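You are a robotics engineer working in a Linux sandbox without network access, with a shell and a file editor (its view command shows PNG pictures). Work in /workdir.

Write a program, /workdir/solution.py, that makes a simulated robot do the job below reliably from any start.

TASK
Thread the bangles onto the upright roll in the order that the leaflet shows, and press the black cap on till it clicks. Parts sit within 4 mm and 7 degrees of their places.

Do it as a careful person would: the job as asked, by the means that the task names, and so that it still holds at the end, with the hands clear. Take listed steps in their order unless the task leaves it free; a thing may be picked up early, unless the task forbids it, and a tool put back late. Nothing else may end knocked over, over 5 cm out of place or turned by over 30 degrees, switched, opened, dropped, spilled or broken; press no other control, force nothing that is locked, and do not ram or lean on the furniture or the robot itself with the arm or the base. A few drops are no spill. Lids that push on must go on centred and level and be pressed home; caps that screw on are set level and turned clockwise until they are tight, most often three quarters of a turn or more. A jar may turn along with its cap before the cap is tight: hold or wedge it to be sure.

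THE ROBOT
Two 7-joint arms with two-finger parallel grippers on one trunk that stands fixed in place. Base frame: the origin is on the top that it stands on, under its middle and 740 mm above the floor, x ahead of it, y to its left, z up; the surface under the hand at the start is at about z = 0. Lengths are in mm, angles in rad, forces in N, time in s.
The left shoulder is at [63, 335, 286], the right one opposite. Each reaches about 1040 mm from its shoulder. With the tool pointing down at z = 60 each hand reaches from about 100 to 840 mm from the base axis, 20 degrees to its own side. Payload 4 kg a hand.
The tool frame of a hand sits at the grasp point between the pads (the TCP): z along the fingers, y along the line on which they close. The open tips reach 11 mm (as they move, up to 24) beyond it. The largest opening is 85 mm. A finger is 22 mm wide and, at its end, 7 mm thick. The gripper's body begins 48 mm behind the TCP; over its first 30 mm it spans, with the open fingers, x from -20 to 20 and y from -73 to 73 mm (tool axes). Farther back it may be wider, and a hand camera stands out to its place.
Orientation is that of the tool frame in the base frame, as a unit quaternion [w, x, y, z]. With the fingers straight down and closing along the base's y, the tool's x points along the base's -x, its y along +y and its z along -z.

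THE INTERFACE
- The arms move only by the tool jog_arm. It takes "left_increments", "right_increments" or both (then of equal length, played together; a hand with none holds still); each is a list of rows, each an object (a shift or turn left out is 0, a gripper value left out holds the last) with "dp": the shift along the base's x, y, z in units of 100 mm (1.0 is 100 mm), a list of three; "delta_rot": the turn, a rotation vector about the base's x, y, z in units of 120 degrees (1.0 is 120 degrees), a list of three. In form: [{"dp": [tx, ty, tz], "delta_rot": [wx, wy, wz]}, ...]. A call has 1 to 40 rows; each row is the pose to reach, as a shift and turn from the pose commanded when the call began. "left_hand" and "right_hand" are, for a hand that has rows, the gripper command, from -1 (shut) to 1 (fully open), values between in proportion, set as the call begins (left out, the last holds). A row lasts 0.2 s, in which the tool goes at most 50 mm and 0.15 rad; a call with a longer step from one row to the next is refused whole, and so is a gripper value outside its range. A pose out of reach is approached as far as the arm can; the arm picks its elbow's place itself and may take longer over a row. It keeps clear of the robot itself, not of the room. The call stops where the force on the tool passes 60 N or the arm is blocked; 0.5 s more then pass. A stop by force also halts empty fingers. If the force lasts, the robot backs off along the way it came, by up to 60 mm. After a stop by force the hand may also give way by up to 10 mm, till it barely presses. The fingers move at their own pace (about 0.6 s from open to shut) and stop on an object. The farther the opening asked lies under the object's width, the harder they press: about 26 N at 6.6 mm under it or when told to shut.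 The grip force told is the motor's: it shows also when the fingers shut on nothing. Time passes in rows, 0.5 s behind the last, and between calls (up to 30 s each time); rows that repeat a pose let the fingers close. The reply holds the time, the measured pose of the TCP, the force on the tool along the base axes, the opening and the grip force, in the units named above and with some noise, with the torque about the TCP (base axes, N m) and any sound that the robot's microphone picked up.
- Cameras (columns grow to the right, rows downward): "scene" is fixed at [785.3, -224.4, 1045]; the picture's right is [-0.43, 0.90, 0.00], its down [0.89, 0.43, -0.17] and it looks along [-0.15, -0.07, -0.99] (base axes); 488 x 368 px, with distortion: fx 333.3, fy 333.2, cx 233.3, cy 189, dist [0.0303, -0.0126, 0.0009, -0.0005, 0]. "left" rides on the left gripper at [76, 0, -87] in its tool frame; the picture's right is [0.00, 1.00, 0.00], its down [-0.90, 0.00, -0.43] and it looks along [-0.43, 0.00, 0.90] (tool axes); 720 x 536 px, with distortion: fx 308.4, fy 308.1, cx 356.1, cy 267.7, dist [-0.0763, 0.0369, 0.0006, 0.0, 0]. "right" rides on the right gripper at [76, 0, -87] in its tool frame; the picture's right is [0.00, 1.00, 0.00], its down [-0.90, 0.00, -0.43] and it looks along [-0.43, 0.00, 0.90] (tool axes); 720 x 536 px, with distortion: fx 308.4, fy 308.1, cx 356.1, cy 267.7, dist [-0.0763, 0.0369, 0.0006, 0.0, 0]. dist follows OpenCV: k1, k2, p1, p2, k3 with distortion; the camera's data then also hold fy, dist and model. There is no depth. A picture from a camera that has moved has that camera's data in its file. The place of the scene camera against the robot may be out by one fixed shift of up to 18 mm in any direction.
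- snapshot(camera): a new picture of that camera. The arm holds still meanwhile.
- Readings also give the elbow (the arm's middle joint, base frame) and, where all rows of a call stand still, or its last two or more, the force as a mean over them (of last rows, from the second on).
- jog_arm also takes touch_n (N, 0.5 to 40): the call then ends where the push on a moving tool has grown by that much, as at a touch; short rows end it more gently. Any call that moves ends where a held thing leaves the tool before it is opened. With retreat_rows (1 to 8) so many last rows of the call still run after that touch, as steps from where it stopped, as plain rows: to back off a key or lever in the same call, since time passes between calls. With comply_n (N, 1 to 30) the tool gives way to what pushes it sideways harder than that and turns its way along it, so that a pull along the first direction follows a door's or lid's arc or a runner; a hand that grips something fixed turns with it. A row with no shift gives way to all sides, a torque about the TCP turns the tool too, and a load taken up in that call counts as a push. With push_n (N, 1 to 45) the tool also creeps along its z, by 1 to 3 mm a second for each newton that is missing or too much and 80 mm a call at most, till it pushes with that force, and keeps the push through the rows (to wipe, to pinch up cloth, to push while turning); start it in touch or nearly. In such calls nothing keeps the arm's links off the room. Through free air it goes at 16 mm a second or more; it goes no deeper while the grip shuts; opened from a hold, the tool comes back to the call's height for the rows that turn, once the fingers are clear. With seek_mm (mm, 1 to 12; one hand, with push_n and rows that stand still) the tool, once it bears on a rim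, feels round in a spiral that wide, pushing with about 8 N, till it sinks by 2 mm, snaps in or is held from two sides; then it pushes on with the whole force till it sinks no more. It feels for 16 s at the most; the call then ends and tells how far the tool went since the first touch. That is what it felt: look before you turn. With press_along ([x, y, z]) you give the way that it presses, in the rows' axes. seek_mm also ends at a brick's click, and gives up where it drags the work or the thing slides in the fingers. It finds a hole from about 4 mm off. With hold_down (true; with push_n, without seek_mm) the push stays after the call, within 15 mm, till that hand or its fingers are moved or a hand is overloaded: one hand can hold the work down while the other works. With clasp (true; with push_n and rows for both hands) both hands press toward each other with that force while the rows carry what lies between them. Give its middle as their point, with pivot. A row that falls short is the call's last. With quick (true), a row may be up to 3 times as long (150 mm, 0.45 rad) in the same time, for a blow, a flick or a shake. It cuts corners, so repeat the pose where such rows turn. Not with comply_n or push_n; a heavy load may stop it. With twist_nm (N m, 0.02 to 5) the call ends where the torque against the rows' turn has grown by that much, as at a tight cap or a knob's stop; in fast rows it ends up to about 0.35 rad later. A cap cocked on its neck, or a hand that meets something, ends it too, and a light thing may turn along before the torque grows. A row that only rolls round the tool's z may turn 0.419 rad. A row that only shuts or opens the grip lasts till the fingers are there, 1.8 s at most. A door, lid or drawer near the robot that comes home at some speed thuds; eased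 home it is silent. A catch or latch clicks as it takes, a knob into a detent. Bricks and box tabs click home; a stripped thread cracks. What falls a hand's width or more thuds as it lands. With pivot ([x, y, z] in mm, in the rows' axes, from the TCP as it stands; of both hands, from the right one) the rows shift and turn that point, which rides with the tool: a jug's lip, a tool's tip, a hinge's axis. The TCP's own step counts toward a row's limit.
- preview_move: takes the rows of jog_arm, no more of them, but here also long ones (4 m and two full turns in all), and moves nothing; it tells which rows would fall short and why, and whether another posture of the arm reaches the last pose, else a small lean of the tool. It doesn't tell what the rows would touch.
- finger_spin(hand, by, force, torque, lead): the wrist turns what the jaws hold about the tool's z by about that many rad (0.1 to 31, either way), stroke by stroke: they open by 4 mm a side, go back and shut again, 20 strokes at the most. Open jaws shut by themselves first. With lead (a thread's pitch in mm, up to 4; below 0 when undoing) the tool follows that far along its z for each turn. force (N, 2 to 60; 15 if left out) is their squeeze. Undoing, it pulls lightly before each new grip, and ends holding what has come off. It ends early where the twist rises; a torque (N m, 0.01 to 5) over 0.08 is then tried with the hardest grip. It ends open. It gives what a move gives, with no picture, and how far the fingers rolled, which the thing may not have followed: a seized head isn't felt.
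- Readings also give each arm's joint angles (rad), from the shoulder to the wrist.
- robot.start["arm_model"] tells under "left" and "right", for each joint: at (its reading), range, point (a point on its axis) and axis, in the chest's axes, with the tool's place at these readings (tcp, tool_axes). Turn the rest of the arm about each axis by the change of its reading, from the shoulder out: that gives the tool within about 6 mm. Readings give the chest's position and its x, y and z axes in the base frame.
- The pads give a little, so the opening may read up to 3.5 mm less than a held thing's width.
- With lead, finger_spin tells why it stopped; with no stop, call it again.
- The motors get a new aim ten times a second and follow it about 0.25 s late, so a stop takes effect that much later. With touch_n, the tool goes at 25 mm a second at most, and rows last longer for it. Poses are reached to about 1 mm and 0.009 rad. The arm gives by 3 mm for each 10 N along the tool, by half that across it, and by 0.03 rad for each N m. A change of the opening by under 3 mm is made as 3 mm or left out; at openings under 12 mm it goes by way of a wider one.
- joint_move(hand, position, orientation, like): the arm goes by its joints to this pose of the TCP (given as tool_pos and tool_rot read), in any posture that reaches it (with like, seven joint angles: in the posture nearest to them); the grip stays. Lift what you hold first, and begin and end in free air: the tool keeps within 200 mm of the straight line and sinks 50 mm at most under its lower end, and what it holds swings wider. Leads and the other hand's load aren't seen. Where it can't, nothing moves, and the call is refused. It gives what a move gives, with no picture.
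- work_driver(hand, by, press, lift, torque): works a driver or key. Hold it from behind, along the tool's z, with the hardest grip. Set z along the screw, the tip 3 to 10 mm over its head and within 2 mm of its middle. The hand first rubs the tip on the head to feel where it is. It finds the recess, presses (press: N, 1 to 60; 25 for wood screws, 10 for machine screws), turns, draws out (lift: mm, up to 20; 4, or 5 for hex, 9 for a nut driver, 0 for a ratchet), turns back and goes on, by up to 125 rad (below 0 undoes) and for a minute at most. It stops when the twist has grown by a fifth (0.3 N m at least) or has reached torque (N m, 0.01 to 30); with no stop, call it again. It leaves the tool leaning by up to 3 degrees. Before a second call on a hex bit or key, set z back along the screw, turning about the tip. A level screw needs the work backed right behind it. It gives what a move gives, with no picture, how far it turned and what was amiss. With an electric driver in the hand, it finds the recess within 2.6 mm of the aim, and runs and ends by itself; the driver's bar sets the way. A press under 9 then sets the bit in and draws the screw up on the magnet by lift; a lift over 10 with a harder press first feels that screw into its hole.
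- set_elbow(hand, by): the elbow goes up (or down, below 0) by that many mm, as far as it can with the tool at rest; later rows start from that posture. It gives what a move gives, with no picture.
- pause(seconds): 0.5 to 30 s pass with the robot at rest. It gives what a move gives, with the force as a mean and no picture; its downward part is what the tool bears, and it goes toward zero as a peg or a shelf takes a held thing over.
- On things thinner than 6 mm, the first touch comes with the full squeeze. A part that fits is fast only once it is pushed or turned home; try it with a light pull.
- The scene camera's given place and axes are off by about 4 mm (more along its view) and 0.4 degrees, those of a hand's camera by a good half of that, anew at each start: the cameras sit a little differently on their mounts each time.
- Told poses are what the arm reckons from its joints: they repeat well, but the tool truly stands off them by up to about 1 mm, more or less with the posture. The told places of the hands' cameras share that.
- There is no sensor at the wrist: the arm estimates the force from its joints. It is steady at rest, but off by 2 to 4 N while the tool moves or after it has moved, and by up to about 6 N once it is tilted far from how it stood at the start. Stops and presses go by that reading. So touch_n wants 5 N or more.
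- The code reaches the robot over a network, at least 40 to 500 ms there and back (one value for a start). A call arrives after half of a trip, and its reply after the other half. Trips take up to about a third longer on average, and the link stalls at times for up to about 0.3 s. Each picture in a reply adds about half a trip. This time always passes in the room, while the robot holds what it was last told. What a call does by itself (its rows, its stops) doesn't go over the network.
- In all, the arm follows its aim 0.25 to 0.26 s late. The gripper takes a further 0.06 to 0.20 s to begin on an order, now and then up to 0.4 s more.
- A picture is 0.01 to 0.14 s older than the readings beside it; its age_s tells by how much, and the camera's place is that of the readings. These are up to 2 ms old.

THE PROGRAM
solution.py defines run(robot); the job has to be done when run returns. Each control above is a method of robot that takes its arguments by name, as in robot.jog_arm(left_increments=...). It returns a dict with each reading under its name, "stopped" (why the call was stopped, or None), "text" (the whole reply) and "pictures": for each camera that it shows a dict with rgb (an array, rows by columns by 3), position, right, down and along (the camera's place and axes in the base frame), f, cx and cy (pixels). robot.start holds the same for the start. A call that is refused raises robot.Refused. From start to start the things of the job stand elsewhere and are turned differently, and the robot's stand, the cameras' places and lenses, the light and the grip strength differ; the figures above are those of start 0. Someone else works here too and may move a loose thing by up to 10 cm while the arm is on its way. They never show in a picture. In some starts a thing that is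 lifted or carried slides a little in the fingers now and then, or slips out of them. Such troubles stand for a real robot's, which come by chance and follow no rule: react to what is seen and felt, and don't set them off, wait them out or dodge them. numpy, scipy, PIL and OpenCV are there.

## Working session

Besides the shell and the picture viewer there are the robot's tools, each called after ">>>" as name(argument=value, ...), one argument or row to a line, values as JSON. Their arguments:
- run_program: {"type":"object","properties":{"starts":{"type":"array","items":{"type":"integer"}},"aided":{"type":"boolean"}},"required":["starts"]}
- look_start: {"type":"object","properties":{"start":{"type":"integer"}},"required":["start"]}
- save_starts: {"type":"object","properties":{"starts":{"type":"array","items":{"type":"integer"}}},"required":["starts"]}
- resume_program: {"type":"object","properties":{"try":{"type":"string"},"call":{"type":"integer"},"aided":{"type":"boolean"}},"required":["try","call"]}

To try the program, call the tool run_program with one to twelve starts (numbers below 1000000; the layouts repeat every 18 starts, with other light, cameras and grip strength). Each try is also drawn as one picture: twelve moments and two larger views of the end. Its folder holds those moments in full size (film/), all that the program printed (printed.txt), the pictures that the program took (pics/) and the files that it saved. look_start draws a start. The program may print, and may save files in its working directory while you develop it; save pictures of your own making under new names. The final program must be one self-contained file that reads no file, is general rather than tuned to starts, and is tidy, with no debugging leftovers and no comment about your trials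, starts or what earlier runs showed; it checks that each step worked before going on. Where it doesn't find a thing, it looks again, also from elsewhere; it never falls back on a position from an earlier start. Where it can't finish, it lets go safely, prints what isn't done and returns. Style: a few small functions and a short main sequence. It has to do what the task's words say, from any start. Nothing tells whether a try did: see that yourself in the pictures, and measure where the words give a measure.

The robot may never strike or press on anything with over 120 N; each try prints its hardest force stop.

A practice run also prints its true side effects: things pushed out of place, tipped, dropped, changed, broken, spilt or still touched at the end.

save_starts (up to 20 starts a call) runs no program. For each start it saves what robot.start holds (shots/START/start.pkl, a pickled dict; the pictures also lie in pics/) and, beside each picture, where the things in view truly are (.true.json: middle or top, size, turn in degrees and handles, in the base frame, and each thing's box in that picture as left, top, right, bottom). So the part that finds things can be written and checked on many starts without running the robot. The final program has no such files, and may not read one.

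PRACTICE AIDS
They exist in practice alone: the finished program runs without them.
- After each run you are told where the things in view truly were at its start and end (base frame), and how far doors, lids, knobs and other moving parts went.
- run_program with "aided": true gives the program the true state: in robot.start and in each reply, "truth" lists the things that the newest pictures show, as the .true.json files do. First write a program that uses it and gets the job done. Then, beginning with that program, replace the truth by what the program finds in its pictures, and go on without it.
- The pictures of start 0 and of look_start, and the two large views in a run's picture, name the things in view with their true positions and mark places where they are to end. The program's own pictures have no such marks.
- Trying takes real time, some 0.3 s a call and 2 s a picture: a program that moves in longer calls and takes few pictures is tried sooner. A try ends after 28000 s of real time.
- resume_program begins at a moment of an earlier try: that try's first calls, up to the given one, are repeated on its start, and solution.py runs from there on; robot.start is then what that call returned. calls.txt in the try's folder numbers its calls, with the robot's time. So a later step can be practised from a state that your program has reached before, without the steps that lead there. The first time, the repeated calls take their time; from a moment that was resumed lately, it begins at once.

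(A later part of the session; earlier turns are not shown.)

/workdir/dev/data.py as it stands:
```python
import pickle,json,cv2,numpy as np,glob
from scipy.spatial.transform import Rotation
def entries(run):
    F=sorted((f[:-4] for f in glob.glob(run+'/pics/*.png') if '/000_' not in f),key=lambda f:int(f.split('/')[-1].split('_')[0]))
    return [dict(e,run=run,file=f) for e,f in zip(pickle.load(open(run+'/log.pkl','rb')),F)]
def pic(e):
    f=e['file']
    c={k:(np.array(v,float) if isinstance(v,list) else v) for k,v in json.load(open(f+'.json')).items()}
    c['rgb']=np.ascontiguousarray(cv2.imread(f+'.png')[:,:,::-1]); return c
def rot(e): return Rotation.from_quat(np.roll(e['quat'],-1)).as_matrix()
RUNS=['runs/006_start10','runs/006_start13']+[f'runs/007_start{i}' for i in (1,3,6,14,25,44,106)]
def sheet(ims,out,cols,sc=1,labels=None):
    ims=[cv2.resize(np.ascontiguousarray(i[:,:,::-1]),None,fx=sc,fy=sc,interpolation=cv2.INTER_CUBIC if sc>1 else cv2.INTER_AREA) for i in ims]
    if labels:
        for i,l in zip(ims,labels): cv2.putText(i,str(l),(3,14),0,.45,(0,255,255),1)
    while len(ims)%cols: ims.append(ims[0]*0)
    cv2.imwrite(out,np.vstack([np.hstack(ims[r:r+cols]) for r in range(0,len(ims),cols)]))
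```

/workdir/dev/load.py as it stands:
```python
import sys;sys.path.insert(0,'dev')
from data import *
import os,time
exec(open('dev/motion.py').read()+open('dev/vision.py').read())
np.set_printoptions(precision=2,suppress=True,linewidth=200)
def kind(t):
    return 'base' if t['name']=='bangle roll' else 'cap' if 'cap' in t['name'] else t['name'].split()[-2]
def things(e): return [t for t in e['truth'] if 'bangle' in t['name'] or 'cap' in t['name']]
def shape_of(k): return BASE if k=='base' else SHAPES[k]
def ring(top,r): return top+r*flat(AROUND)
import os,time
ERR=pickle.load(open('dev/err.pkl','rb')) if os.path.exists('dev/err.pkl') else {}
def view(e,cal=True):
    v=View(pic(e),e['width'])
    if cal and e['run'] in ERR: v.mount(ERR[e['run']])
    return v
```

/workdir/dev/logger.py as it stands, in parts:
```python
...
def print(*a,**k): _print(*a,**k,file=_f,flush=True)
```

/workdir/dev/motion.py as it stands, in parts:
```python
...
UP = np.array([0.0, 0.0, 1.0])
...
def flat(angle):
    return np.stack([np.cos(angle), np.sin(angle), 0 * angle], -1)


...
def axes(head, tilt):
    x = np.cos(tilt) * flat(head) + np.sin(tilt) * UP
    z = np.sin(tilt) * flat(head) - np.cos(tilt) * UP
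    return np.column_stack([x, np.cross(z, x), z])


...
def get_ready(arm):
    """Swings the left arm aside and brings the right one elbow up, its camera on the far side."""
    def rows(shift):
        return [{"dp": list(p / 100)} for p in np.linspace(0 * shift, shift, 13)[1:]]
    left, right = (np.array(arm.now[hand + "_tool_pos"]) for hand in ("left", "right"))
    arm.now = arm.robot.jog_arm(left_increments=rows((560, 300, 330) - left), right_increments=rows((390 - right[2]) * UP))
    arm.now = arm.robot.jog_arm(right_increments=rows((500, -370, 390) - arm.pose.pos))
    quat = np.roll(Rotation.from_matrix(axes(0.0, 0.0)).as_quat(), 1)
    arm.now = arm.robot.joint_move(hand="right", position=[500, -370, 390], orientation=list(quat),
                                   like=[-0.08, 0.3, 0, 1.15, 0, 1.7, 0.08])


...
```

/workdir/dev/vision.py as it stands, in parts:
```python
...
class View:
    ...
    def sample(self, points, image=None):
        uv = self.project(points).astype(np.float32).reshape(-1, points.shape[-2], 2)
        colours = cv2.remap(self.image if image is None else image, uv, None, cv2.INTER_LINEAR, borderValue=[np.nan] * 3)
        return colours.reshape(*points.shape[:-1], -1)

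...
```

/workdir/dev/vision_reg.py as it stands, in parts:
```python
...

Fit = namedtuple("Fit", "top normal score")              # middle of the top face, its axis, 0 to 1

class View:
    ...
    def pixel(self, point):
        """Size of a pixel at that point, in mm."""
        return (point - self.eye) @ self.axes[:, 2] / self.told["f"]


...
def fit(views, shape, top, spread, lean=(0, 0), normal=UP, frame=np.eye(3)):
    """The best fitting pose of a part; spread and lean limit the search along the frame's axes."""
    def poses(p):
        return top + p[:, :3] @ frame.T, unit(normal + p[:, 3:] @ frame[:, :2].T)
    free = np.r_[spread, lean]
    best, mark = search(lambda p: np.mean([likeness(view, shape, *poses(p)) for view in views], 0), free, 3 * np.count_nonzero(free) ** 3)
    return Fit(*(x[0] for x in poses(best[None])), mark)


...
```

```bash
cd /workdir; cat > /tmp/b.py <<'E'
exec(open('dev/load.py').read())
ALL=pickle.load(open('/tmp/all.pkl','rb'))
im=np.full((700,1400,3),255,np.uint8); C=dict(red=(0,0,255),green=(0,160,0),yellow=(0,200,220),white=(120,120,120),blue=(255,0,0),pink=(200,0,255))
for o in ALL:
    if o[1] in C and o[6]>1.5:
        l=np.log(o[5]+12); p=(l[0]-l[1],l[2]-l[1]); cv2.circle(im,(int(300+p[0]*250+700*(o[6]>3.5)),int(280-p[1]*250)),3,C[o[1]],-1)
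for x in (300,1000): cv2.line(im,(x,0),(x,700),0)
cv2.line(im,(0,280),(1400,280),0)
cv2.imwrite('v/a1.png',im)
for k in C:
    for lo,hi in((1.5,3.5),(3.5,99)):
        a=np.array([np.log(o[5]+12) for o in ALL if o[1]==k and lo<o[6]<hi]); print(k,lo,len(a),np.median(a[:,[0,2]]-a[:,[1]],0),np.median(np.exp(a)-12,0))
E
python3 /tmp/b.py
```

```text
red 1.5 82 [ 0.43 -0.44] [104.43  63.16  37.05]
red 3.5 58 [ 0.95 -0.21] [93.18 27.53 19.38]
green 1.5 45 [ 0.02 -0.62] [76.65 76.63 35.29]
green 3.5 32 [-0.4  -0.87] [39.14 64.98 21.33]
yellow 1.5 40 [ 0.24 -0.68] [114.75  87.64  35.23]
yellow 3.5 27 [ 0.27 -1.28] [116.66  87.45  16.02]
white 1.5 55 [ 0.11 -0.21] [144.55 128.81 102.64]
white 3.5 27 [ 0.05 -0.06] [121.19 117.18  98.98]
blue 1.5 24 [0.11 0.02] [69.03 63.74 68.48]
blue 3.5 64 [-0.06  0.46] [36.01 37.23 65.61]
pink 1.5 5 [ 0.36 -0.11] [122.48  82.15  71.29]
pink 3.5 40 [0.62 0.16] [101.81  50.43  60.46]
```

View /workdir/v/a1.png

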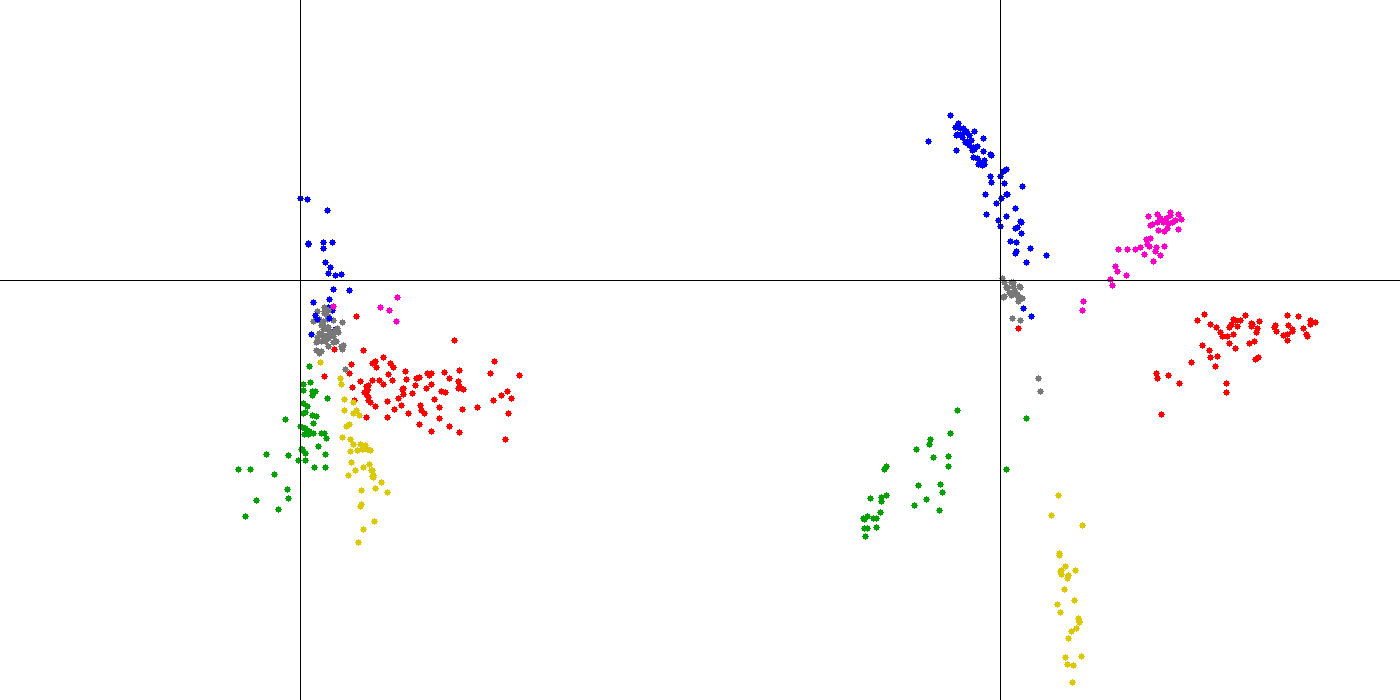

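```bash
cd /workdir; cat > /tmp/b.py <<'E'
exec(open('dev/load.py').read())
out=[]
for run in (RUNS[3],RUNS[7]):
    E=entries(run); lf=[t for e in E for t in e['truth'] if t['name']=='leaflet'][0]; print(lf)
    V=[view(e) for e in E if e['tag']=='leaflet']+[view(e) for e in E if e['tag']=='survey'][:2]
    def grid(p,st):
        yaw,off,lean=p; u=flat(yaw); n=np.array([u[1],-u[0],0]); w=UP*np.cos(lean)-n*np.sin(lean); c=np.array([*lf['centre'][:2],0])+off*n
        a,b=np.meshgrid(np.arange(-230,230,st),np.arange(320,-20,-st)); return c+a[...,None]*u+b[...,None]*w
    def cost(p):
        I=np.array([cv2.GaussianBlur(np.log(v.sample(grid(p*[.01,1,.01],2.)).mean(-1)+12),(0,0),1.5) for v in V]); I=I-np.nanmean(I,(1,2),keepdims=True)
        return np.nanmean(np.nanstd(I[:,15:-15,15:-15],0))
    x=minimize(cost,[np.radians(lf['yaw'])*100,96,52],method='Nelder-Mead',options=dict(initial_simplex=np.array([np.radians(lf['yaw'])*100,96,52])+np.vstack([np.zeros(3),np.eye(3)*3]),xatol=.1,fatol=1)).x*[.01,1,.01]
    print(np.degrees(x[0]),x[1:])
    I=np.nanmedian([v.sample(grid(x,.5)) for v in V[:3]],0); I=np.nan_to_num(I)
    b=np.log((I[...,2]+12)/(I[...,0]+12)); b=np.clip(128+(b-np.median(b))*900,0,255)
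    I=I.astype(np.uint8)
    for k in range(-200,201,50): cv2.putText(I,str(k),(2*(k+230),12),0,.4,(255,255,0)); I[:30,2*(k+230)]=255
    for k in range(0,301,50): cv2.putText(I,str(k),(0,2*(320-k)),0,.4,(255,255,0)); I[2*(320-k),:30]=255
    out+=[I,np.dstack([b]*3).astype(np.uint8)]
sheet(out,'v/a1.png',2,.85)
E
python3 /tmp/b.py 2>/dev/null
```

```text
{'name': 'leaflet', 'centre': [338.0, -618.0, 133.0], 'size': [420.0, 193.0, 265.0], 'yaw': 140.0, 'tilt': 0, 'foot_top_z': [0.0, 265.0]}
139.53146925395848 [100.26   0.52]
{'name': 'leaflet', 'centre': [404.0, -705.0, 133.0], 'size': [420.0, 193.0, 265.0], 'yaw': 133.0, 'tilt': 0, 'foot_top_z': [0.0, 265.0]}
132.81865774021443 [99.22  0.52]
```

View /workdir/v/a1.png

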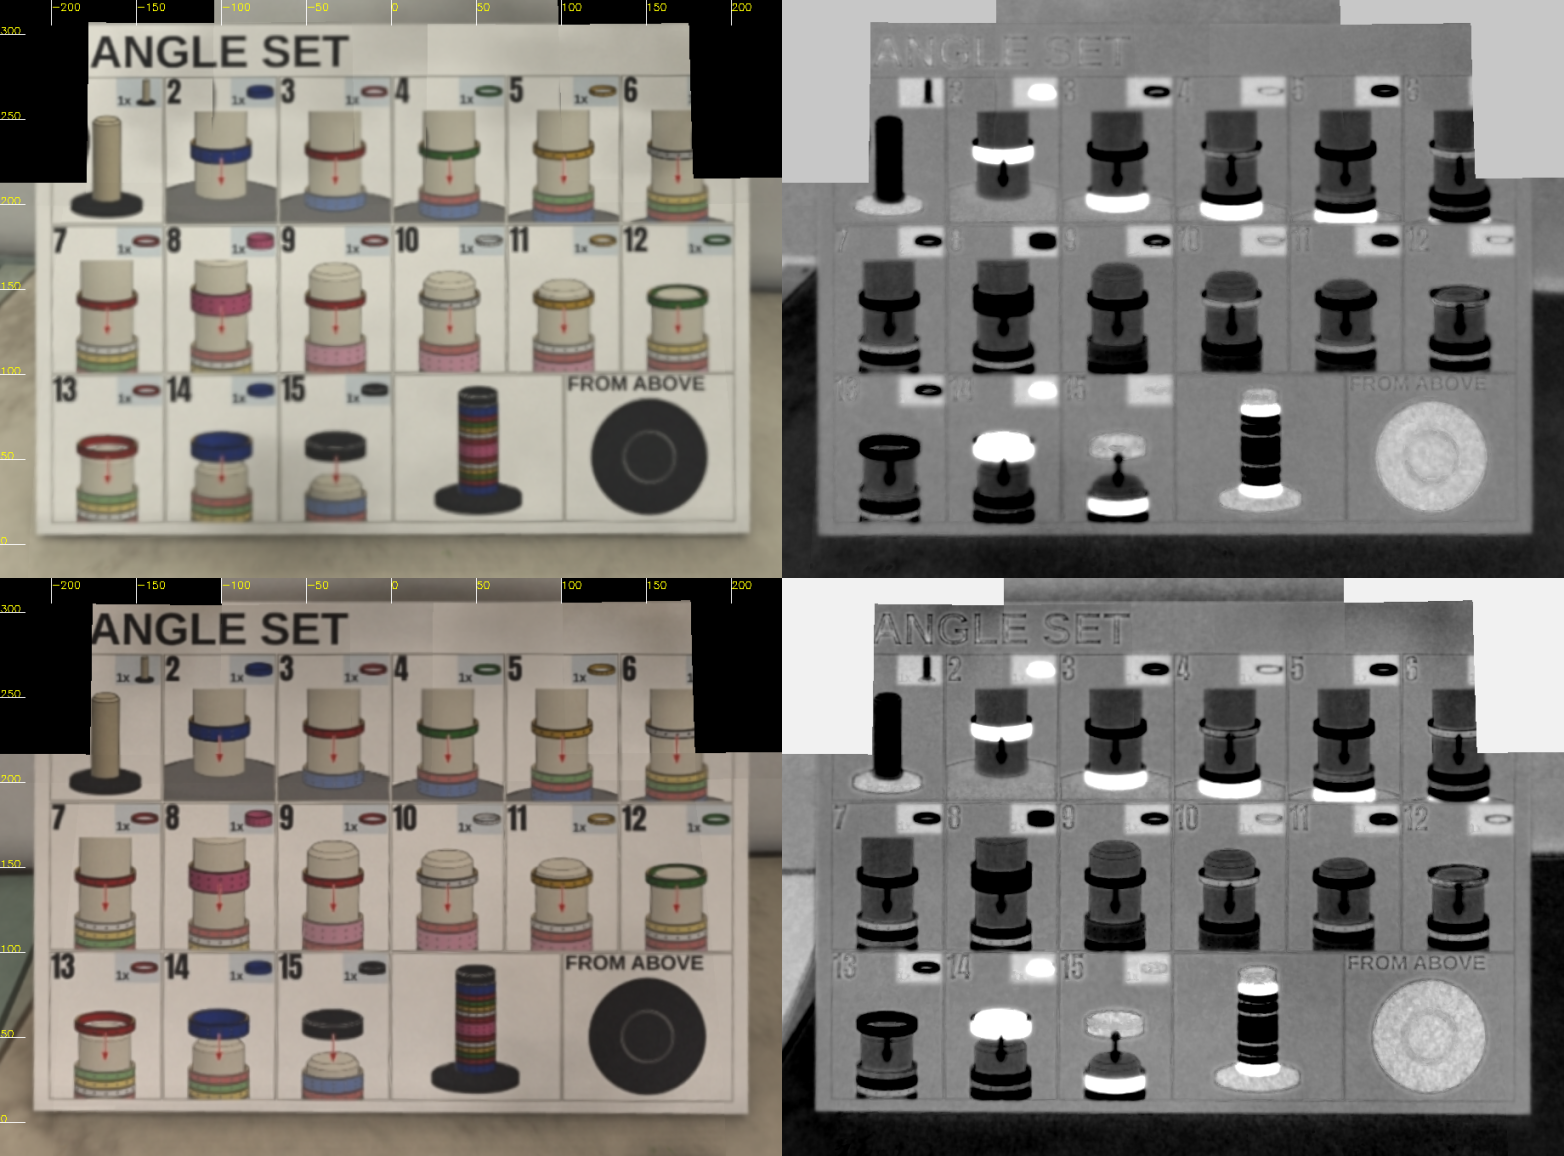

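```bash
cd /workdir; cat > dev/vision.py <<'E'


# ---------------------------------------------------------------- seeing

Shape = namedtuple("Shape", "bore radius height")
THIN, WIDE, WIDEST, CAP, BASE = Shape(25, 28, 8), Shape(25, 28, 14), Shape(25, 28, 20), Shape(0, 28, 12), Shape(0, 62, 14)
SHAPES = {"red": THIN, "green": THIN, "yellow": THIN, "white": THIN, "blue": WIDE, "pink": WIDEST, "cap": CAP}
COLOURS = {"red": (1.15, -0.17), "green": (-0.5, -0.95), "yellow": (0.27, -1.5),    # log of R/G and B/G
           "white": (0.04, -0.04), "blue": (-0.15, 0.55), "pink": (0.66, 0.24)}
BLURRED = np.array([0.15, -0.35])                    # what rim and table blur into
SHAFT, FOOT, ROLL_TOP = 23.5, 20.0, 161.0            # the shaft's radius, and where it begins and ends
AROUND = np.linspace(0, 2 * np.pi, 48, endpoint=False)

Fit = namedtuple("Fit", "top normal score")          # middle and axis of a part's top face


class View:
    """A picture in log colours that can be sampled at points in space; what the hand hides reads as NaN."""

    def __init__(self, picture, opening, error):
        self.told, self.image = picture, np.log(cv2.GaussianBlur(picture["rgb"].astype(np.float32), (0, 0), 0.6) + 12)
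        v, u = np.indices(self.image.shape[:2])
        x, y = (u - picture["cx"]) / picture["f"], (v - picture["cy"]) / picture["f"]
        self.image[(y > 0.1) & (abs(x) > 0.0039 * opening) | (y > 0.56)] = np.nan
        self.mount(error)

    def mount(self, error):
        """Corrects the told camera pose by a shift (mm) and a turn (mrad) in the camera's own axes."""
        told = np.column_stack([self.told[name] for name in ("right", "down", "along")])
        self.eye = self.told["position"] + told @ error[:3]
        self.axes = told @ Rotation.from_rotvec(error[3:] / 1000).as_matrix()
        return self

    def project(self, points):
        x, y, z = np.moveaxis((points - self.eye) @ self.axes, -1, 0)
        x, y = x / np.maximum(z, 1), y / np.maximum(z, 1)
        r2, (k1, k2, p1, p2, k3), c = np.minimum(x * x + y * y, 4), self.told["dist"], self.told
        gain = 1 + r2 * (k1 + r2 * (k2 + r2 * k3))
        return np.stack([c["cx"] + c["f"] * (x * gain + 2 * p1 * x * y + p2 * (r2 + 2 * x * x)),
                         c["cy"] + c["fy"] * (y * gain + 2 * p2 * x * y + p1 * (r2 + 2 * y * y))], -1)

    def sample(self, points):
        uv = self.project(points).astype(np.float32).reshape(-1, points.shape[-2], 2)
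        return cv2.remap(self.image, uv, None, cv2.INTER_LINEAR, borderValue=[np.nan] * 3).reshape(points.shape)

    def pixel(self, point):
        """Size of a pixel at that point, in mm."""
        return (point - self.eye) @ self.axes[:, 2] / self.told["f"]

    def showing(self, image):
        other = copy.copy(self)
        other.image = image
        return other

    def without(self, *bodies):
        """A copy with these convex bodies, given by points, blanked."""
        image = self.image.copy()
        for points in bodies:
            points = points[unit(points - self.eye) @ self.axes[:, 2] > 0.45]
            if len(points):
                cv2.fillConvexPoly(image, cv2.convexHull(self.project(points).astype(np.int32)), [np.nan] * 3)
        return self.showing(image)


def unit(v):
    return v / np.linalg.norm(v, axis=-1, keepdims=True)


def post(place, radius, *heights):
    """Level circles one above the other."""
    return np.vstack([(place[0], place[1], z) + radius * flat(AROUND) for z in heights])


def spokes(normal):
    u = unit(np.cross(normal, [0.6, 0.8, 0.0]))
    return flat(AROUND)[:, :2] @ np.stack([u, np.cross(normal, u)], -2)


def chroma(colour):
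    return colour[..., [0, 2]] - colour[..., [1]]


def edges(view, shape, tops, normals, reach):
    """Mean contrast across the visible edges of a part, from 0 to 1, for many poses at once."""
    out, tops, (bore, radius, height) = spokes(normals), tops[:, None], shape
    towards = np.sum((view.eye - tops) * out, -1)
    lines = [(radius, height - 0.7, towards > radius), (radius, 0.3, towards <= radius)]
    if bore:
        lines += [(radius, 0.7, towards > radius), (bore, 0.5, towards < np.inf), (bore, height - 0.3, towards < bore)]
    total = count = 0
    for r, depth, shown in lines:
        inside, outside = (view.sample(tops - depth * normals[:, None] + (r + by) * out) for by in (-reach, reach))
        light = (outside - inside).mean(-1)
        step = np.linalg.norm(outside - inside - 0.6 * light[..., None], axis=-1) if bore else light.clip(-0.1)
        shown = shown & np.isfinite(step)
        total, count = total + np.where(shown, step / (abs(step) + 0.35), 0).sum(1), count + shown.sum(1)
    return total / np.maximum(count, len(AROUND) * (1.4 if bore else 0.45))


def search(score, spread, crowd):
    """Maximises score(candidates, coarseness) round zero by drawing ever tighter crowds round the best."""
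    rng, best, cover = np.random.default_rng(0), np.zeros(len(spread)), np.diag(np.square(spread, dtype=float))
    for k in range(12):
        tried = np.vstack([best, rng.multivariate_normal(best, cover, crowd * (3 if k == 0 else 1))])
        marks = score(tried, max(0, 1 - k / 6))
        elite = tried[np.argsort(-marks)[:5 + crowd // 30]]
        best, cover = elite[0], 0.15 * cover + (elite - elite[0]).T @ (elite - elite[0]) / len(elite)
    return best, marks.max()


def fit(views, shape, top, spread, lean=(0, 0), normal=UP, frame=np.eye(3)):
    """The best fitting pose of a part; spread and lean limit the search along the frame's axes."""
    def poses(p):
        return top + p[:, :3] @ frame.T, unit(normal + p[:, 3:] @ frame[:, :2].T)

    def score(p, coarse):
        reach = 0.45 + coarse * (1.1 if shape.bore else 3)
        return np.mean([edges(view, shape, *poses(p), max(reach, 0.9 * view.pixel(top))) for view in views], 0)
    free = np.r_[spread, lean]
    best, mark = search(score, free, 3 * np.count_nonzero(free) ** 3 + 10)
    return Fit(*(x[0] for x in poses(best[None])), mark)


def outlines(view, shape, least):
    """Where the picture, laid flat at a part's height, shows a golden ring or a dark disc of its size."""
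    pitch, line = (view.eye[2] - shape.height) / 220, np.arange(-260, 261)
    grid = pitch * np.dstack(np.meshgrid(line, line, [0])) + (*view.eye[:2], shape.height)
    if shape.bore:
        tone, taps = view.sample(grid) @ np.float32([7.5, 6.5, -8]), {26.5: 1, 22.5: -0.5, 30.5: -0.5}
    else:
        tone, taps = view.sample(grid).mean(-1), {shape.radius - 5: -2, shape.radius + 11: 2}
    pad = int(max(taps) / pitch) + 2
    tone, total, count = np.pad(tone, pad, constant_values=np.nan), 0, 0
    for out in flat(AROUND[::2]):
        corners = [pad + np.round(r * out / pitch).astype(int) for r in taps]
        step = np.tanh(sum(w * tone[y:y + len(line), x:x + len(line)] for w, (x, y, _) in zip(taps.values(), corners)))
        total, count = total + np.nan_to_num(step), count + np.isfinite(step)
    marks = cv2.GaussianBlur(total / np.maximum(count, 16), (0, 0), (0.5 if shape.bore else 3) / pitch)
    peaks = (marks > least) & (marks == cv2.dilate(marks, np.ones((int(30 / pitch) | 1,) * 2, np.uint8)))
    return grid[peaks], marks[peaks]


def colour_votes(view, shape, found):
    """Evidence for each kind of part from the colour of its walls: the wider they show, the more it counts."""
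    if not shape.bore:
        return np.array([0.0 if kind == "cap" else -9.0 for kind in SHAPES])
    out = spokes(found.normal)
    edge = found.top + np.where((view.eye - found.top) @ out.T > shape.radius, shape.radius, shape.bore)[:, None] * out
    seen = view.sample(edge - 0.55 * shape.height * found.normal)
    wide = abs(np.sum(unit(view.eye - edge) * out, -1)) * np.isfinite(seen[:, 0]) * shape.height / view.pixel(found.top)
    best = np.argsort(-wide)[:14]
    pure = 1 - np.exp(-(wide[best].min() / 3.5) ** 1.5)
    off = chroma(np.median(np.nan_to_num(seen[best]), 0)) - BLURRED - pure * (np.array(list(COLOURS.values())) - BLURRED)
    votes = -np.log1p(np.square(off / 0.15).sum(1)) * pure
    return np.r_[votes - votes.max(), -9.0]


def parts_in(view):
    """The bangles and the cap that lie in the picture: their fit, and the votes for their kind."""
    found = []
    for shape in (THIN, WIDE, WIDEST, CAP):
        found += [(fit([view], shape, top, (1.5, 1.5, 0) if shape.bore else (4, 4, 0)), shape, mark)
                  for top, mark in zip(*outlines(view, shape, 0.45 if shape.bore else 0.72))]
    parts = []
    for part, shape, mark in sorted(found, key=lambda item: -item[0].score):
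        if part.score > 0.2 and all(np.linalg.norm(part.top - other[0].top) > 30 for other in parts):
            parts.append((part, colour_votes(view, shape, part), shape, mark))
    return parts


def roll_in(view, *hidden):
    """The fit of the roll's base, or None."""
    places, marks = outlines(view, BASE, 0.42)
    fits = [fit([view.without(post(top, 31, FOOT, ROLL_TOP), *hidden)], BASE, top, (5, 5, 0)) for top in places]
    return max((base for base in fits if base.score > 0.3), key=lambda base: base.score, default=None)


# ---------------------------------------------------------------- the leaflet

LEAN = 0.52                                          # an A3 sheet that leans back; places on it are (right, up)
SHEET = np.dstack(np.meshgrid(np.linspace(-210, 210, 29), np.linspace(5, 302, 21))).reshape(-1, 2)
ICONS = np.array([(-144 + 67 * (k % 6), 266 - 87.7 * (k // 6)) for k in range(15)])   # the part of each step


def on_sheet(stand, places):
    """Points in space for places on the sheet; stand is the middle of its foot and its turn, or many such."""
    stand = np.asarray(stand)[..., None, :]
    slope = np.cos(LEAN) * UP + np.sin(LEAN) * flat(stand[..., 2] + np.pi / 2)
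    return stand * (1, 1, 0) + places[:, :1] * flat(stand[..., 2]) + places[:, 1:] * slope


def mean_contrast(views, stands, inner, outer, feature):
    """Mean over all views of how much more of the feature shows at the inner places than at the outer ones."""
    steps = np.tanh([(view.sample(on_sheet(stands, inner)) - view.sample(on_sheet(stands, outer))) @ feature for view in views])
    return (np.nansum(steps, 0) / (np.isfinite(steps).sum(0) + 0.5)).mean(1)


def refine_leaflet(views, stand, spread):
    """Lines the sheet up by its paper and its callouts, both bluer than what lies beside them."""
    rim = np.array([(x, 5) for x in range(-195, 196, 30)] + [(x, y) for x in (-210, 210) for y in (20, 40, 60, 80)])
    inward = np.where(rim[:, 1:] == 5, (0, 1), -np.sign(rim) * (1, 0))
    boxes = np.vstack([ICONS + (-15, 4), ICONS + (-12, 6), ICONS + (0, -7)])
    paper = np.vstack([ICONS + (-21, 4), ICONS + (-25, 6), ICONS + (4, -13)])

    def score(p, coarse):
        reach = (2 + 10 * coarse) * inward
        return np.mean([mean_contrast(views, stand + p, *pair, (-15, 0, 15)) for pair in ((rim + reach, rim - reach), (boxes, paper))], 0)
    best, mark = search(score, (spread, spread, spread / 300), 250)
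    return stand + best, mark


def find_leaflet(views):
    """The stand of the sheet and how well it fits; it is first sought as a rectangle full of print."""
    def printed(view):
        detail = np.nan_to_num(abs(view.image - cv2.GaussianBlur(view.image, (0, 0), 2)))
        return view.showing(cv2.GaussianBlur(np.minimum(detail, 0.12), (0, 0), 7) + 0 * view.image)
    rim = np.array([(x, y) for x in range(-175, 176, 50) for y in (40, 240)] + [(x, y) for x in (-175, 175) for y in (90, 140, 190)])
    beyond = rim + np.where(abs(rim - (0, 140)) >= (175, 100), np.sign(rim - (0, 140)) * 85, 0)
    busy, middle = [printed(view) for view in views], np.array([450, -450, np.pi / 2])
    best, _ = search(lambda p, _: mean_contrast(busy, middle + p, rim, beyond, (10, 10, 10)), (250, 250, 1.2), 1500)
    return refine_leaflet(views, middle + best, 15)


def read_icon(view, stand, icon):
    """The colour of the part drawn in a callout against the paper, or None where it is hidden."""
    window = np.dstack(np.meshgrid(np.arange(-8, 8.1), np.arange(-4.5, 4.6))).reshape(-1, 2)
    seen, paper = view.sample(on_sheet(stand, icon + window)), view.sample(on_sheet(stand, icon + (-28, -2) + window / 3))
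    if np.isfinite(seen + paper).all():
        seen = seen - np.median(paper, 0)
        return seen[np.argsort(seen.min(1))[:40]].mean(0)
E
cat > dev/load.py <<'E'
import sys;sys.path.insert(0,'dev')
from data import *
import os,time
exec(open('dev/motion.py').read()+open('dev/vision.py').read())
np.set_printoptions(precision=2,suppress=True,linewidth=200)
def kind(t):
    return 'base' if t['name']=='bangle roll' else 'cap' if 'cap' in t['name'] else t['name'].split()[-2]
def things(e): return [t for t in e['truth'] if 'bangle' in t['name'] or 'cap' in t['name']]
def shape_of(k): return BASE if k=='base' else SHAPES[k]
def ring(top,r): return top+r*flat(AROUND)
ERR=pickle.load(open('dev/err.pkl','rb'))
def view(e,cal=True): return View(pic(e),e['width'],ERR[e['run']] if cal and e['run'] in ERR else np.zeros(6))
def true_stand(E):
    lf=[t for e in E for t in e['truth'] if t['name']=='leaflet'][0]; y=np.radians(lf['yaw'])
    return np.r_[lf['centre'][:2]+99.5*flat(y-np.pi/2)[:2],y]
E
cat > dev/t_leaf.py <<'E'
exec(open('dev/load.py').read())
ORDER='roll blue red green yellow white red pink red white yellow green red blue cap'.split(); S={}
for run in RUNS:
    E=entries(run); ts=true_stand(E); V=[view(e,False) for e in E if e['tag']=='survey']; t0=time.time()
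    st,m=find_leaflet(V); t1=time.time()-t0; L=[view(e) for e in E if e['tag']=='leaflet']
    st2,m2=refine_leaflet(L,st,4); print(run,(st-ts)*[1,1,57.3],round(m,2),(st2-ts)*[1,1,57.3],round(m2,2),round(t1,1))
    for v in L:
        for k,ic in zip(ORDER,ICONS):
            c=read_icon(v,st2,ic)
            if c is not None: S.setdefault(k,[]).append([*chroma(c),c.mean()])
for k,a in S.items(): print(k,len(a),np.min(a,0),np.median(a,0),np.max(a,0))
E
python3 dev/t_leaf.py
```

```text
runs/006_start10 [-3.2  -0.88  0.15] 0.48 [-2.34  0.12  0.45] 0.69 0.9
runs/006_start13 [-1.01  2.1   0.48] 0.49 [-0.62  0.87  0.55] 0.63 0.8
runs/007_start1 [ 0.94 -2.58  0.31] 0.39 [-0.76 -0.86  0.52] 0.68 0.8
runs/007_start3 [ 0.47  2.59 -0.53] 0.42 [ 0.22  0.15 -0.2 ] 0.68 0.8
runs/007_start6 [ 0.49 -1.14 -0.04] 0.46 [-1.66 -1.43  0.05] 0.65 0.8
runs/007_start14 [4.2  1.09 0.44] 0.35 [-1.68  0.38  0.76] 0.68 1.0
runs/007_start25 [ 2.22 -0.91  0.44] 0.37 [ 0.21 -0.46  0.12] 0.67 1.0
runs/007_start44 [ 2.1  -1.57 -0.88] 0.41 [-0.28 -0.81 -0.3 ] 0.71 1.0
runs/007_start106 [-1.21 -0.9   0.56] 0.47 [-1.44 -0.89  0.41] 0.67 0.9
red 90 [ 0.13 -0.01 -1.07] [ 0.31  0.02 -0.91] [ 0.47  0.04 -0.63]
green 35 [-0.26 -0.27 -1.2 ] [-0.19 -0.16 -0.96] [-0.1  -0.06 -0.66]
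pink 27 [ 0.48  0.22 -0.91] [ 0.51  0.23 -0.83] [ 0.57  0.25 -0.76]
white 27 [-0.02  0.01 -0.67] [-0.01  0.01 -0.57] [ 0.05  0.02 -0.46]
yellow 36 [ 0.05 -0.36 -0.89] [ 0.11 -0.27 -0.77] [ 0.14 -0.11 -0.6 ]
blue 36 [-0.15  0.45 -1.18] [-0.14  0.49 -1.13] [-0.06  0.52 -1.07]
cap 27 [-0.03  0.02 -1.35] [-0.01  0.04 -1.25] [ 0.06  0.06 -1.12]
roll 5 [ 0.02 -0.09 -0.65] [ 0.03 -0.07 -0.61] [ 0.03 -0.07 -0.58]
```

```bash
cd /workdir; python3 - <<'E'
s=open('dev/vision.py').read()
s=s.replace("return seen[np.argsort(seen.min(1))[:40]].mean(0)","return seen[np.argsort(0.15 * seen.mean(1) - np.linalg.norm(chroma(seen) - (-0.07, 0.07), axis=1))[:25]].mean(0)")
open('dev/vision.py','w').write(s)
E
python3 dev/t_leaf.py | tail -8
cat > dev/t_det.py <<'E'
exec(open('dev/load.py').read())
K=list(SHAPES); hit=[];fp=[];miss=[];R=[];n=0;t0=time.time()
for run in RUNS[int(sys.argv[1])::2]:
    E=entries(run); ts=true_stand(E); lf=on_sheet(ts,SHEET)
    for e in [e for e in E if e['tag'].split()[0] in('survey',)]+[e for e in E if e['tag'].split()[0] in('high','low','stack')][::2]:
        v=view(e).without(lf); n+=1; T=things(e); roll=[t for t in T if kind(t)=='base']
        b=roll_in(v)
        if roll:
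            rc=np.array([*roll[0]['centre'][:2],14]); vis=np.isfinite(v.without(post(rc,28,20,161)).sample(ring(rc,62))[:,0]).mean()
            R.append((vis,-1 if b is None else np.linalg.norm(b.top-rc),0 if b is None else b.score)); v=v.without(post(rc,31,20,170),post(rc,60,14))
        elif b: R.append((0,999,b.score))
        P=parts_in(v); T=[t for t in T if kind(t)!='base' and t['centre'][2]<15]
        for f,votes,sh,mk in P:
            t=min(T,key=lambda t:np.linalg.norm((t['centre']-f.top)[:2]),default=None); d=np.linalg.norm((t['centre']-f.top)[:2]) if t else 999
            if d<15: hit.append((kind(t),d,f.score,mk,K[votes.argmax()],votes[K.index(kind(t))],sh==SHAPES[kind(t)],e['tag'].split()[0]))
            else: fp.append((e['file'],f.top.round(),sh,round(f.score,2),round(mk,2)))
        for t in T:
            top=np.array([*t['centre'][:2],8.])
            if np.isfinite(v.sample(ring(top,34))).all() and unit(v.eye-top)[2]>.72 and not any(np.linalg.norm((t['centre']-p[0].top)[:2])<15 for p in P): miss.append((e['file'],e['tag'],kind(t),round(v.pixel(top),1)))
pickle.dump((hit,fp,miss,R,(time.time()-t0)/n),open(f'/tmp/det{sys.argv[1]}.pkl','wb'))
E
cat > dev/t_det2.py <<'E'
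import pickle,numpy as np
np.set_printoptions(precision=2,suppress=True,linewidth=200)
a,b=(pickle.load(open(f'/tmp/det{i}.pkl','rb')) for i in (0,1)); hit,fp,miss,R=(x+y for x,y in zip(a[:4],b[:4])); print('s/pic',a[4],len(hit),'fp',len(fp),'miss',len(miss))
for k in sorted({h[0] for h in hit}):
    H=[h for h in hit if h[0]==k]; q=np.array([h[1:4] for h in H]); print(k,len(H),'d',np.percentile(q[:,0],[50,95,100]),'score',np.percentile(q[:,1],[0,5,50]),'mark',np.percentile(q[:,2],[0,5,50]),'colour ok %.2f worst vote %.1f shape ok %.2f'%(np.mean([h[4]==k for h in H]),min(h[5] for h in H),np.mean([h[6] for h in H])))
for x in fp[:12]+miss[:12]: print(x)
R=np.array(R)
for lo,hi in((0,.3),(.3,.45),(.45,.6),(.6,1.01)):
    r=R[(R[:,0]>=lo)&(R[:,0]<hi)]; f=r[r[:,1]>=0]; print('roll vis',lo,len(r),'found',len(f),len(f) and (np.percentile(f[:,1],[50,95,100]),f[:,2].min().round(2)))
E
export OMP_NUM_THREADS=1 OPENBLAS_NUM_THREADS=1; python3 dev/t_det.py 0 & python3 dev/t_det.py 1; wait; python3 dev/t_det2.py
```

```text
red 90 [ 0.15 -0.01 -1.07] [ 0.35  0.02 -0.91] [ 0.51  0.04 -0.64]
green 35 [-0.29 -0.31 -1.22] [-0.2  -0.19 -0.98] [-0.11 -0.08 -0.69]
pink 27 [ 0.57  0.25 -0.86] [ 0.58  0.27 -0.76] [ 0.62  0.28 -0.72]
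white 27 [-0.02 -0.01 -0.71] [-0.01  0.01 -0.61] [ 0.06  0.02 -0.49]
yellow 36 [ 0.07 -0.41 -0.85] [ 0.12 -0.3  -0.75] [ 0.16 -0.14 -0.62]
blue 36 [-0.17  0.48 -1.13] [-0.15  0.53 -1.1 ] [-0.07  0.55 -1.07]
cap 27 [-0.02  0.01 -1.36] [-0.01  0.04 -1.25] [ 0.06  0.06 -1.13]
roll 5 [ 0.04 -0.12 -0.63] [ 0.04 -0.1  -0.57] [ 0.05 -0.09 -0.56]Traceback (most recent call last):
  File "/workdir/dev/t_det2.py", line 3, in <module>
    a,b=(pickle.load(open(f'/tmp/det{i}.pkl','rb')) for i in (0,1)); hit,fp,miss,R=(x+y for x,y in zip(a[:4],b[:4])); print('s/pic',a[4],len(hit),'fp',len(fp),'miss',len(miss))
    ^^^
  File "/workdir/dev/t_det2.py", line 3, in <genexpr>
    a,b=(pickle.load(open(f'/tmp/det{i}.pkl','rb')) for i in (0,1)); hit,fp,miss,R=(x+y for x,y in zip(a[:4],b[:4])); print('s/pic',a[4],len(hit),'fp',len(fp),'miss',len(miss))
         ~~~~~~~~~~~^^^^^^^^^^^^^^^^^^^^^^^^^^^^^^^
AttributeError: Can't get attribute 'Shape' on <module '__main__' from '/workdir/dev/t_det2.py'>
```

```bash
cd /workdir; sed -i '1a from collections import namedtuple; Shape = namedtuple("Shape", "bore radius height")' dev/t_det2.py; python3 dev/t_det2.py
```

```text
s/pic 0.8871978749247158 1119 fp 27 miss 0
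blue 164 d [ 0.77  3.2  11.68] score [0.23 0.34 0.42] mark [0.46 0.62 1.  ] colour ok 0.90 worst vote -9.0 shape ok 0.53
cap 115 d [ 0.48  5.72 12.76] score [0.2  0.23 0.58] mark [0.46 0.5  0.9 ] colour ok 0.88 worst vote -9.0 shape ok 0.88
green 133 d [0.57 1.38 2.57] score [0.29 0.31 0.43] mark [0.5  0.67 0.98] colour ok 0.77 worst vote -0.6 shape ok 1.00
pink 73 d [0.56 4.39 7.96] score [0.31 0.31 0.38] mark [0.48 0.62 0.98] colour ok 0.93 worst vote -9.0 shape ok 0.66
red 341 d [0.54 1.24 4.19] score [0.28 0.33 0.43] mark [0.46 0.54 0.97] colour ok 0.83 worst vote -0.5 shape ok 1.00
white 131 d [0.71 1.89 4.01] score [0.2  0.23 0.29] mark [0.51 0.62 0.95] colour ok 0.93 worst vote -0.1 shape ok 1.00
yellow 162 d [0.65 1.43 3.49] score [0.27 0.33 0.41] mark [0.46 0.67 0.97] colour ok 0.81 worst vote -0.7 shape ok 1.00
('runs/006_start10/pics/009_right', array([ 79., -61.,   8.]), Shape(bore=25, radius=28, height=8), np.float64(0.22), np.float64(0.48))
('runs/006_start10/pics/014_right', array([1078., -817.,   14.]), Shape(bore=25, radius=28, height=14), np.float64(0.26), np.float64(0.47))
('runs/006_start10/pics/014_right', array([1045., -763.,   14.]), Shape(bore=25, radius=28, height=14), np.float64(0.21), np.float64(0.55))
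('runs/007_start1/pics/016_right', array([1053., -774.,    8.]), Shape(bore=25, radius=28, height=8), np.float64(0.24), np.float64(0.6))
('runs/007_start1/pics/016_right', array([1079., -821.,    8.]), Shape(bore=25, radius=28, height=8), np.float64(0.24), np.float64(0.48))
('runs/007_start1/pics/016_right', array([1021., -806.,    8.]), Shape(bore=25, radius=28, height=8), np.float64(0.21), np.float64(0.47))
('runs/007_start6/pics/011_right', array([ 81., -61.,   8.]), Shape(bore=25, radius=28, height=8), np.float64(0.22), np.float64(0.47))
('runs/007_start6/pics/016_right', array([1055., -773.,    8.]), Shape(bore=25, radius=28, height=8), np.float64(0.23), np.float64(0.51))
('runs/007_start6/pics/016_right', array([1077., -817.,    8.]), Shape(bore=25, radius=28, height=8), np.float64(0.22), np.float64(0.46))
('runs/007_start6/pics/280_right', array([ 968., -862.,   14.]), Shape(bore=25, radius=28, height=14), np.float64(0.21), np.float64(0.51))
('runs/007_start6/pics/280_right', array([ 992., -801.,   14.]), Shape(bore=25, radius=28, height=14), np.float64(0.2), np.float64(0.48))
('runs/007_start25/pics/016_right', array([1077., -815.,   14.]), Shape(bore=25, radius=28, height=14), np.float64(0.26), np.float64(0.45))
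roll vis 0 80 found 0 0
roll vis 0.3 16 found 15 (array([0.7 , 1.5 , 1.59]), np.float64(0.39))
roll vis 0.45 24 found 23 (array([0.91, 1.75, 2.16]), np.float64(0.4))
roll vis 0.6 127 found 127 (array([0.51, 1.05, 1.54]), np.float64(0.47))
```

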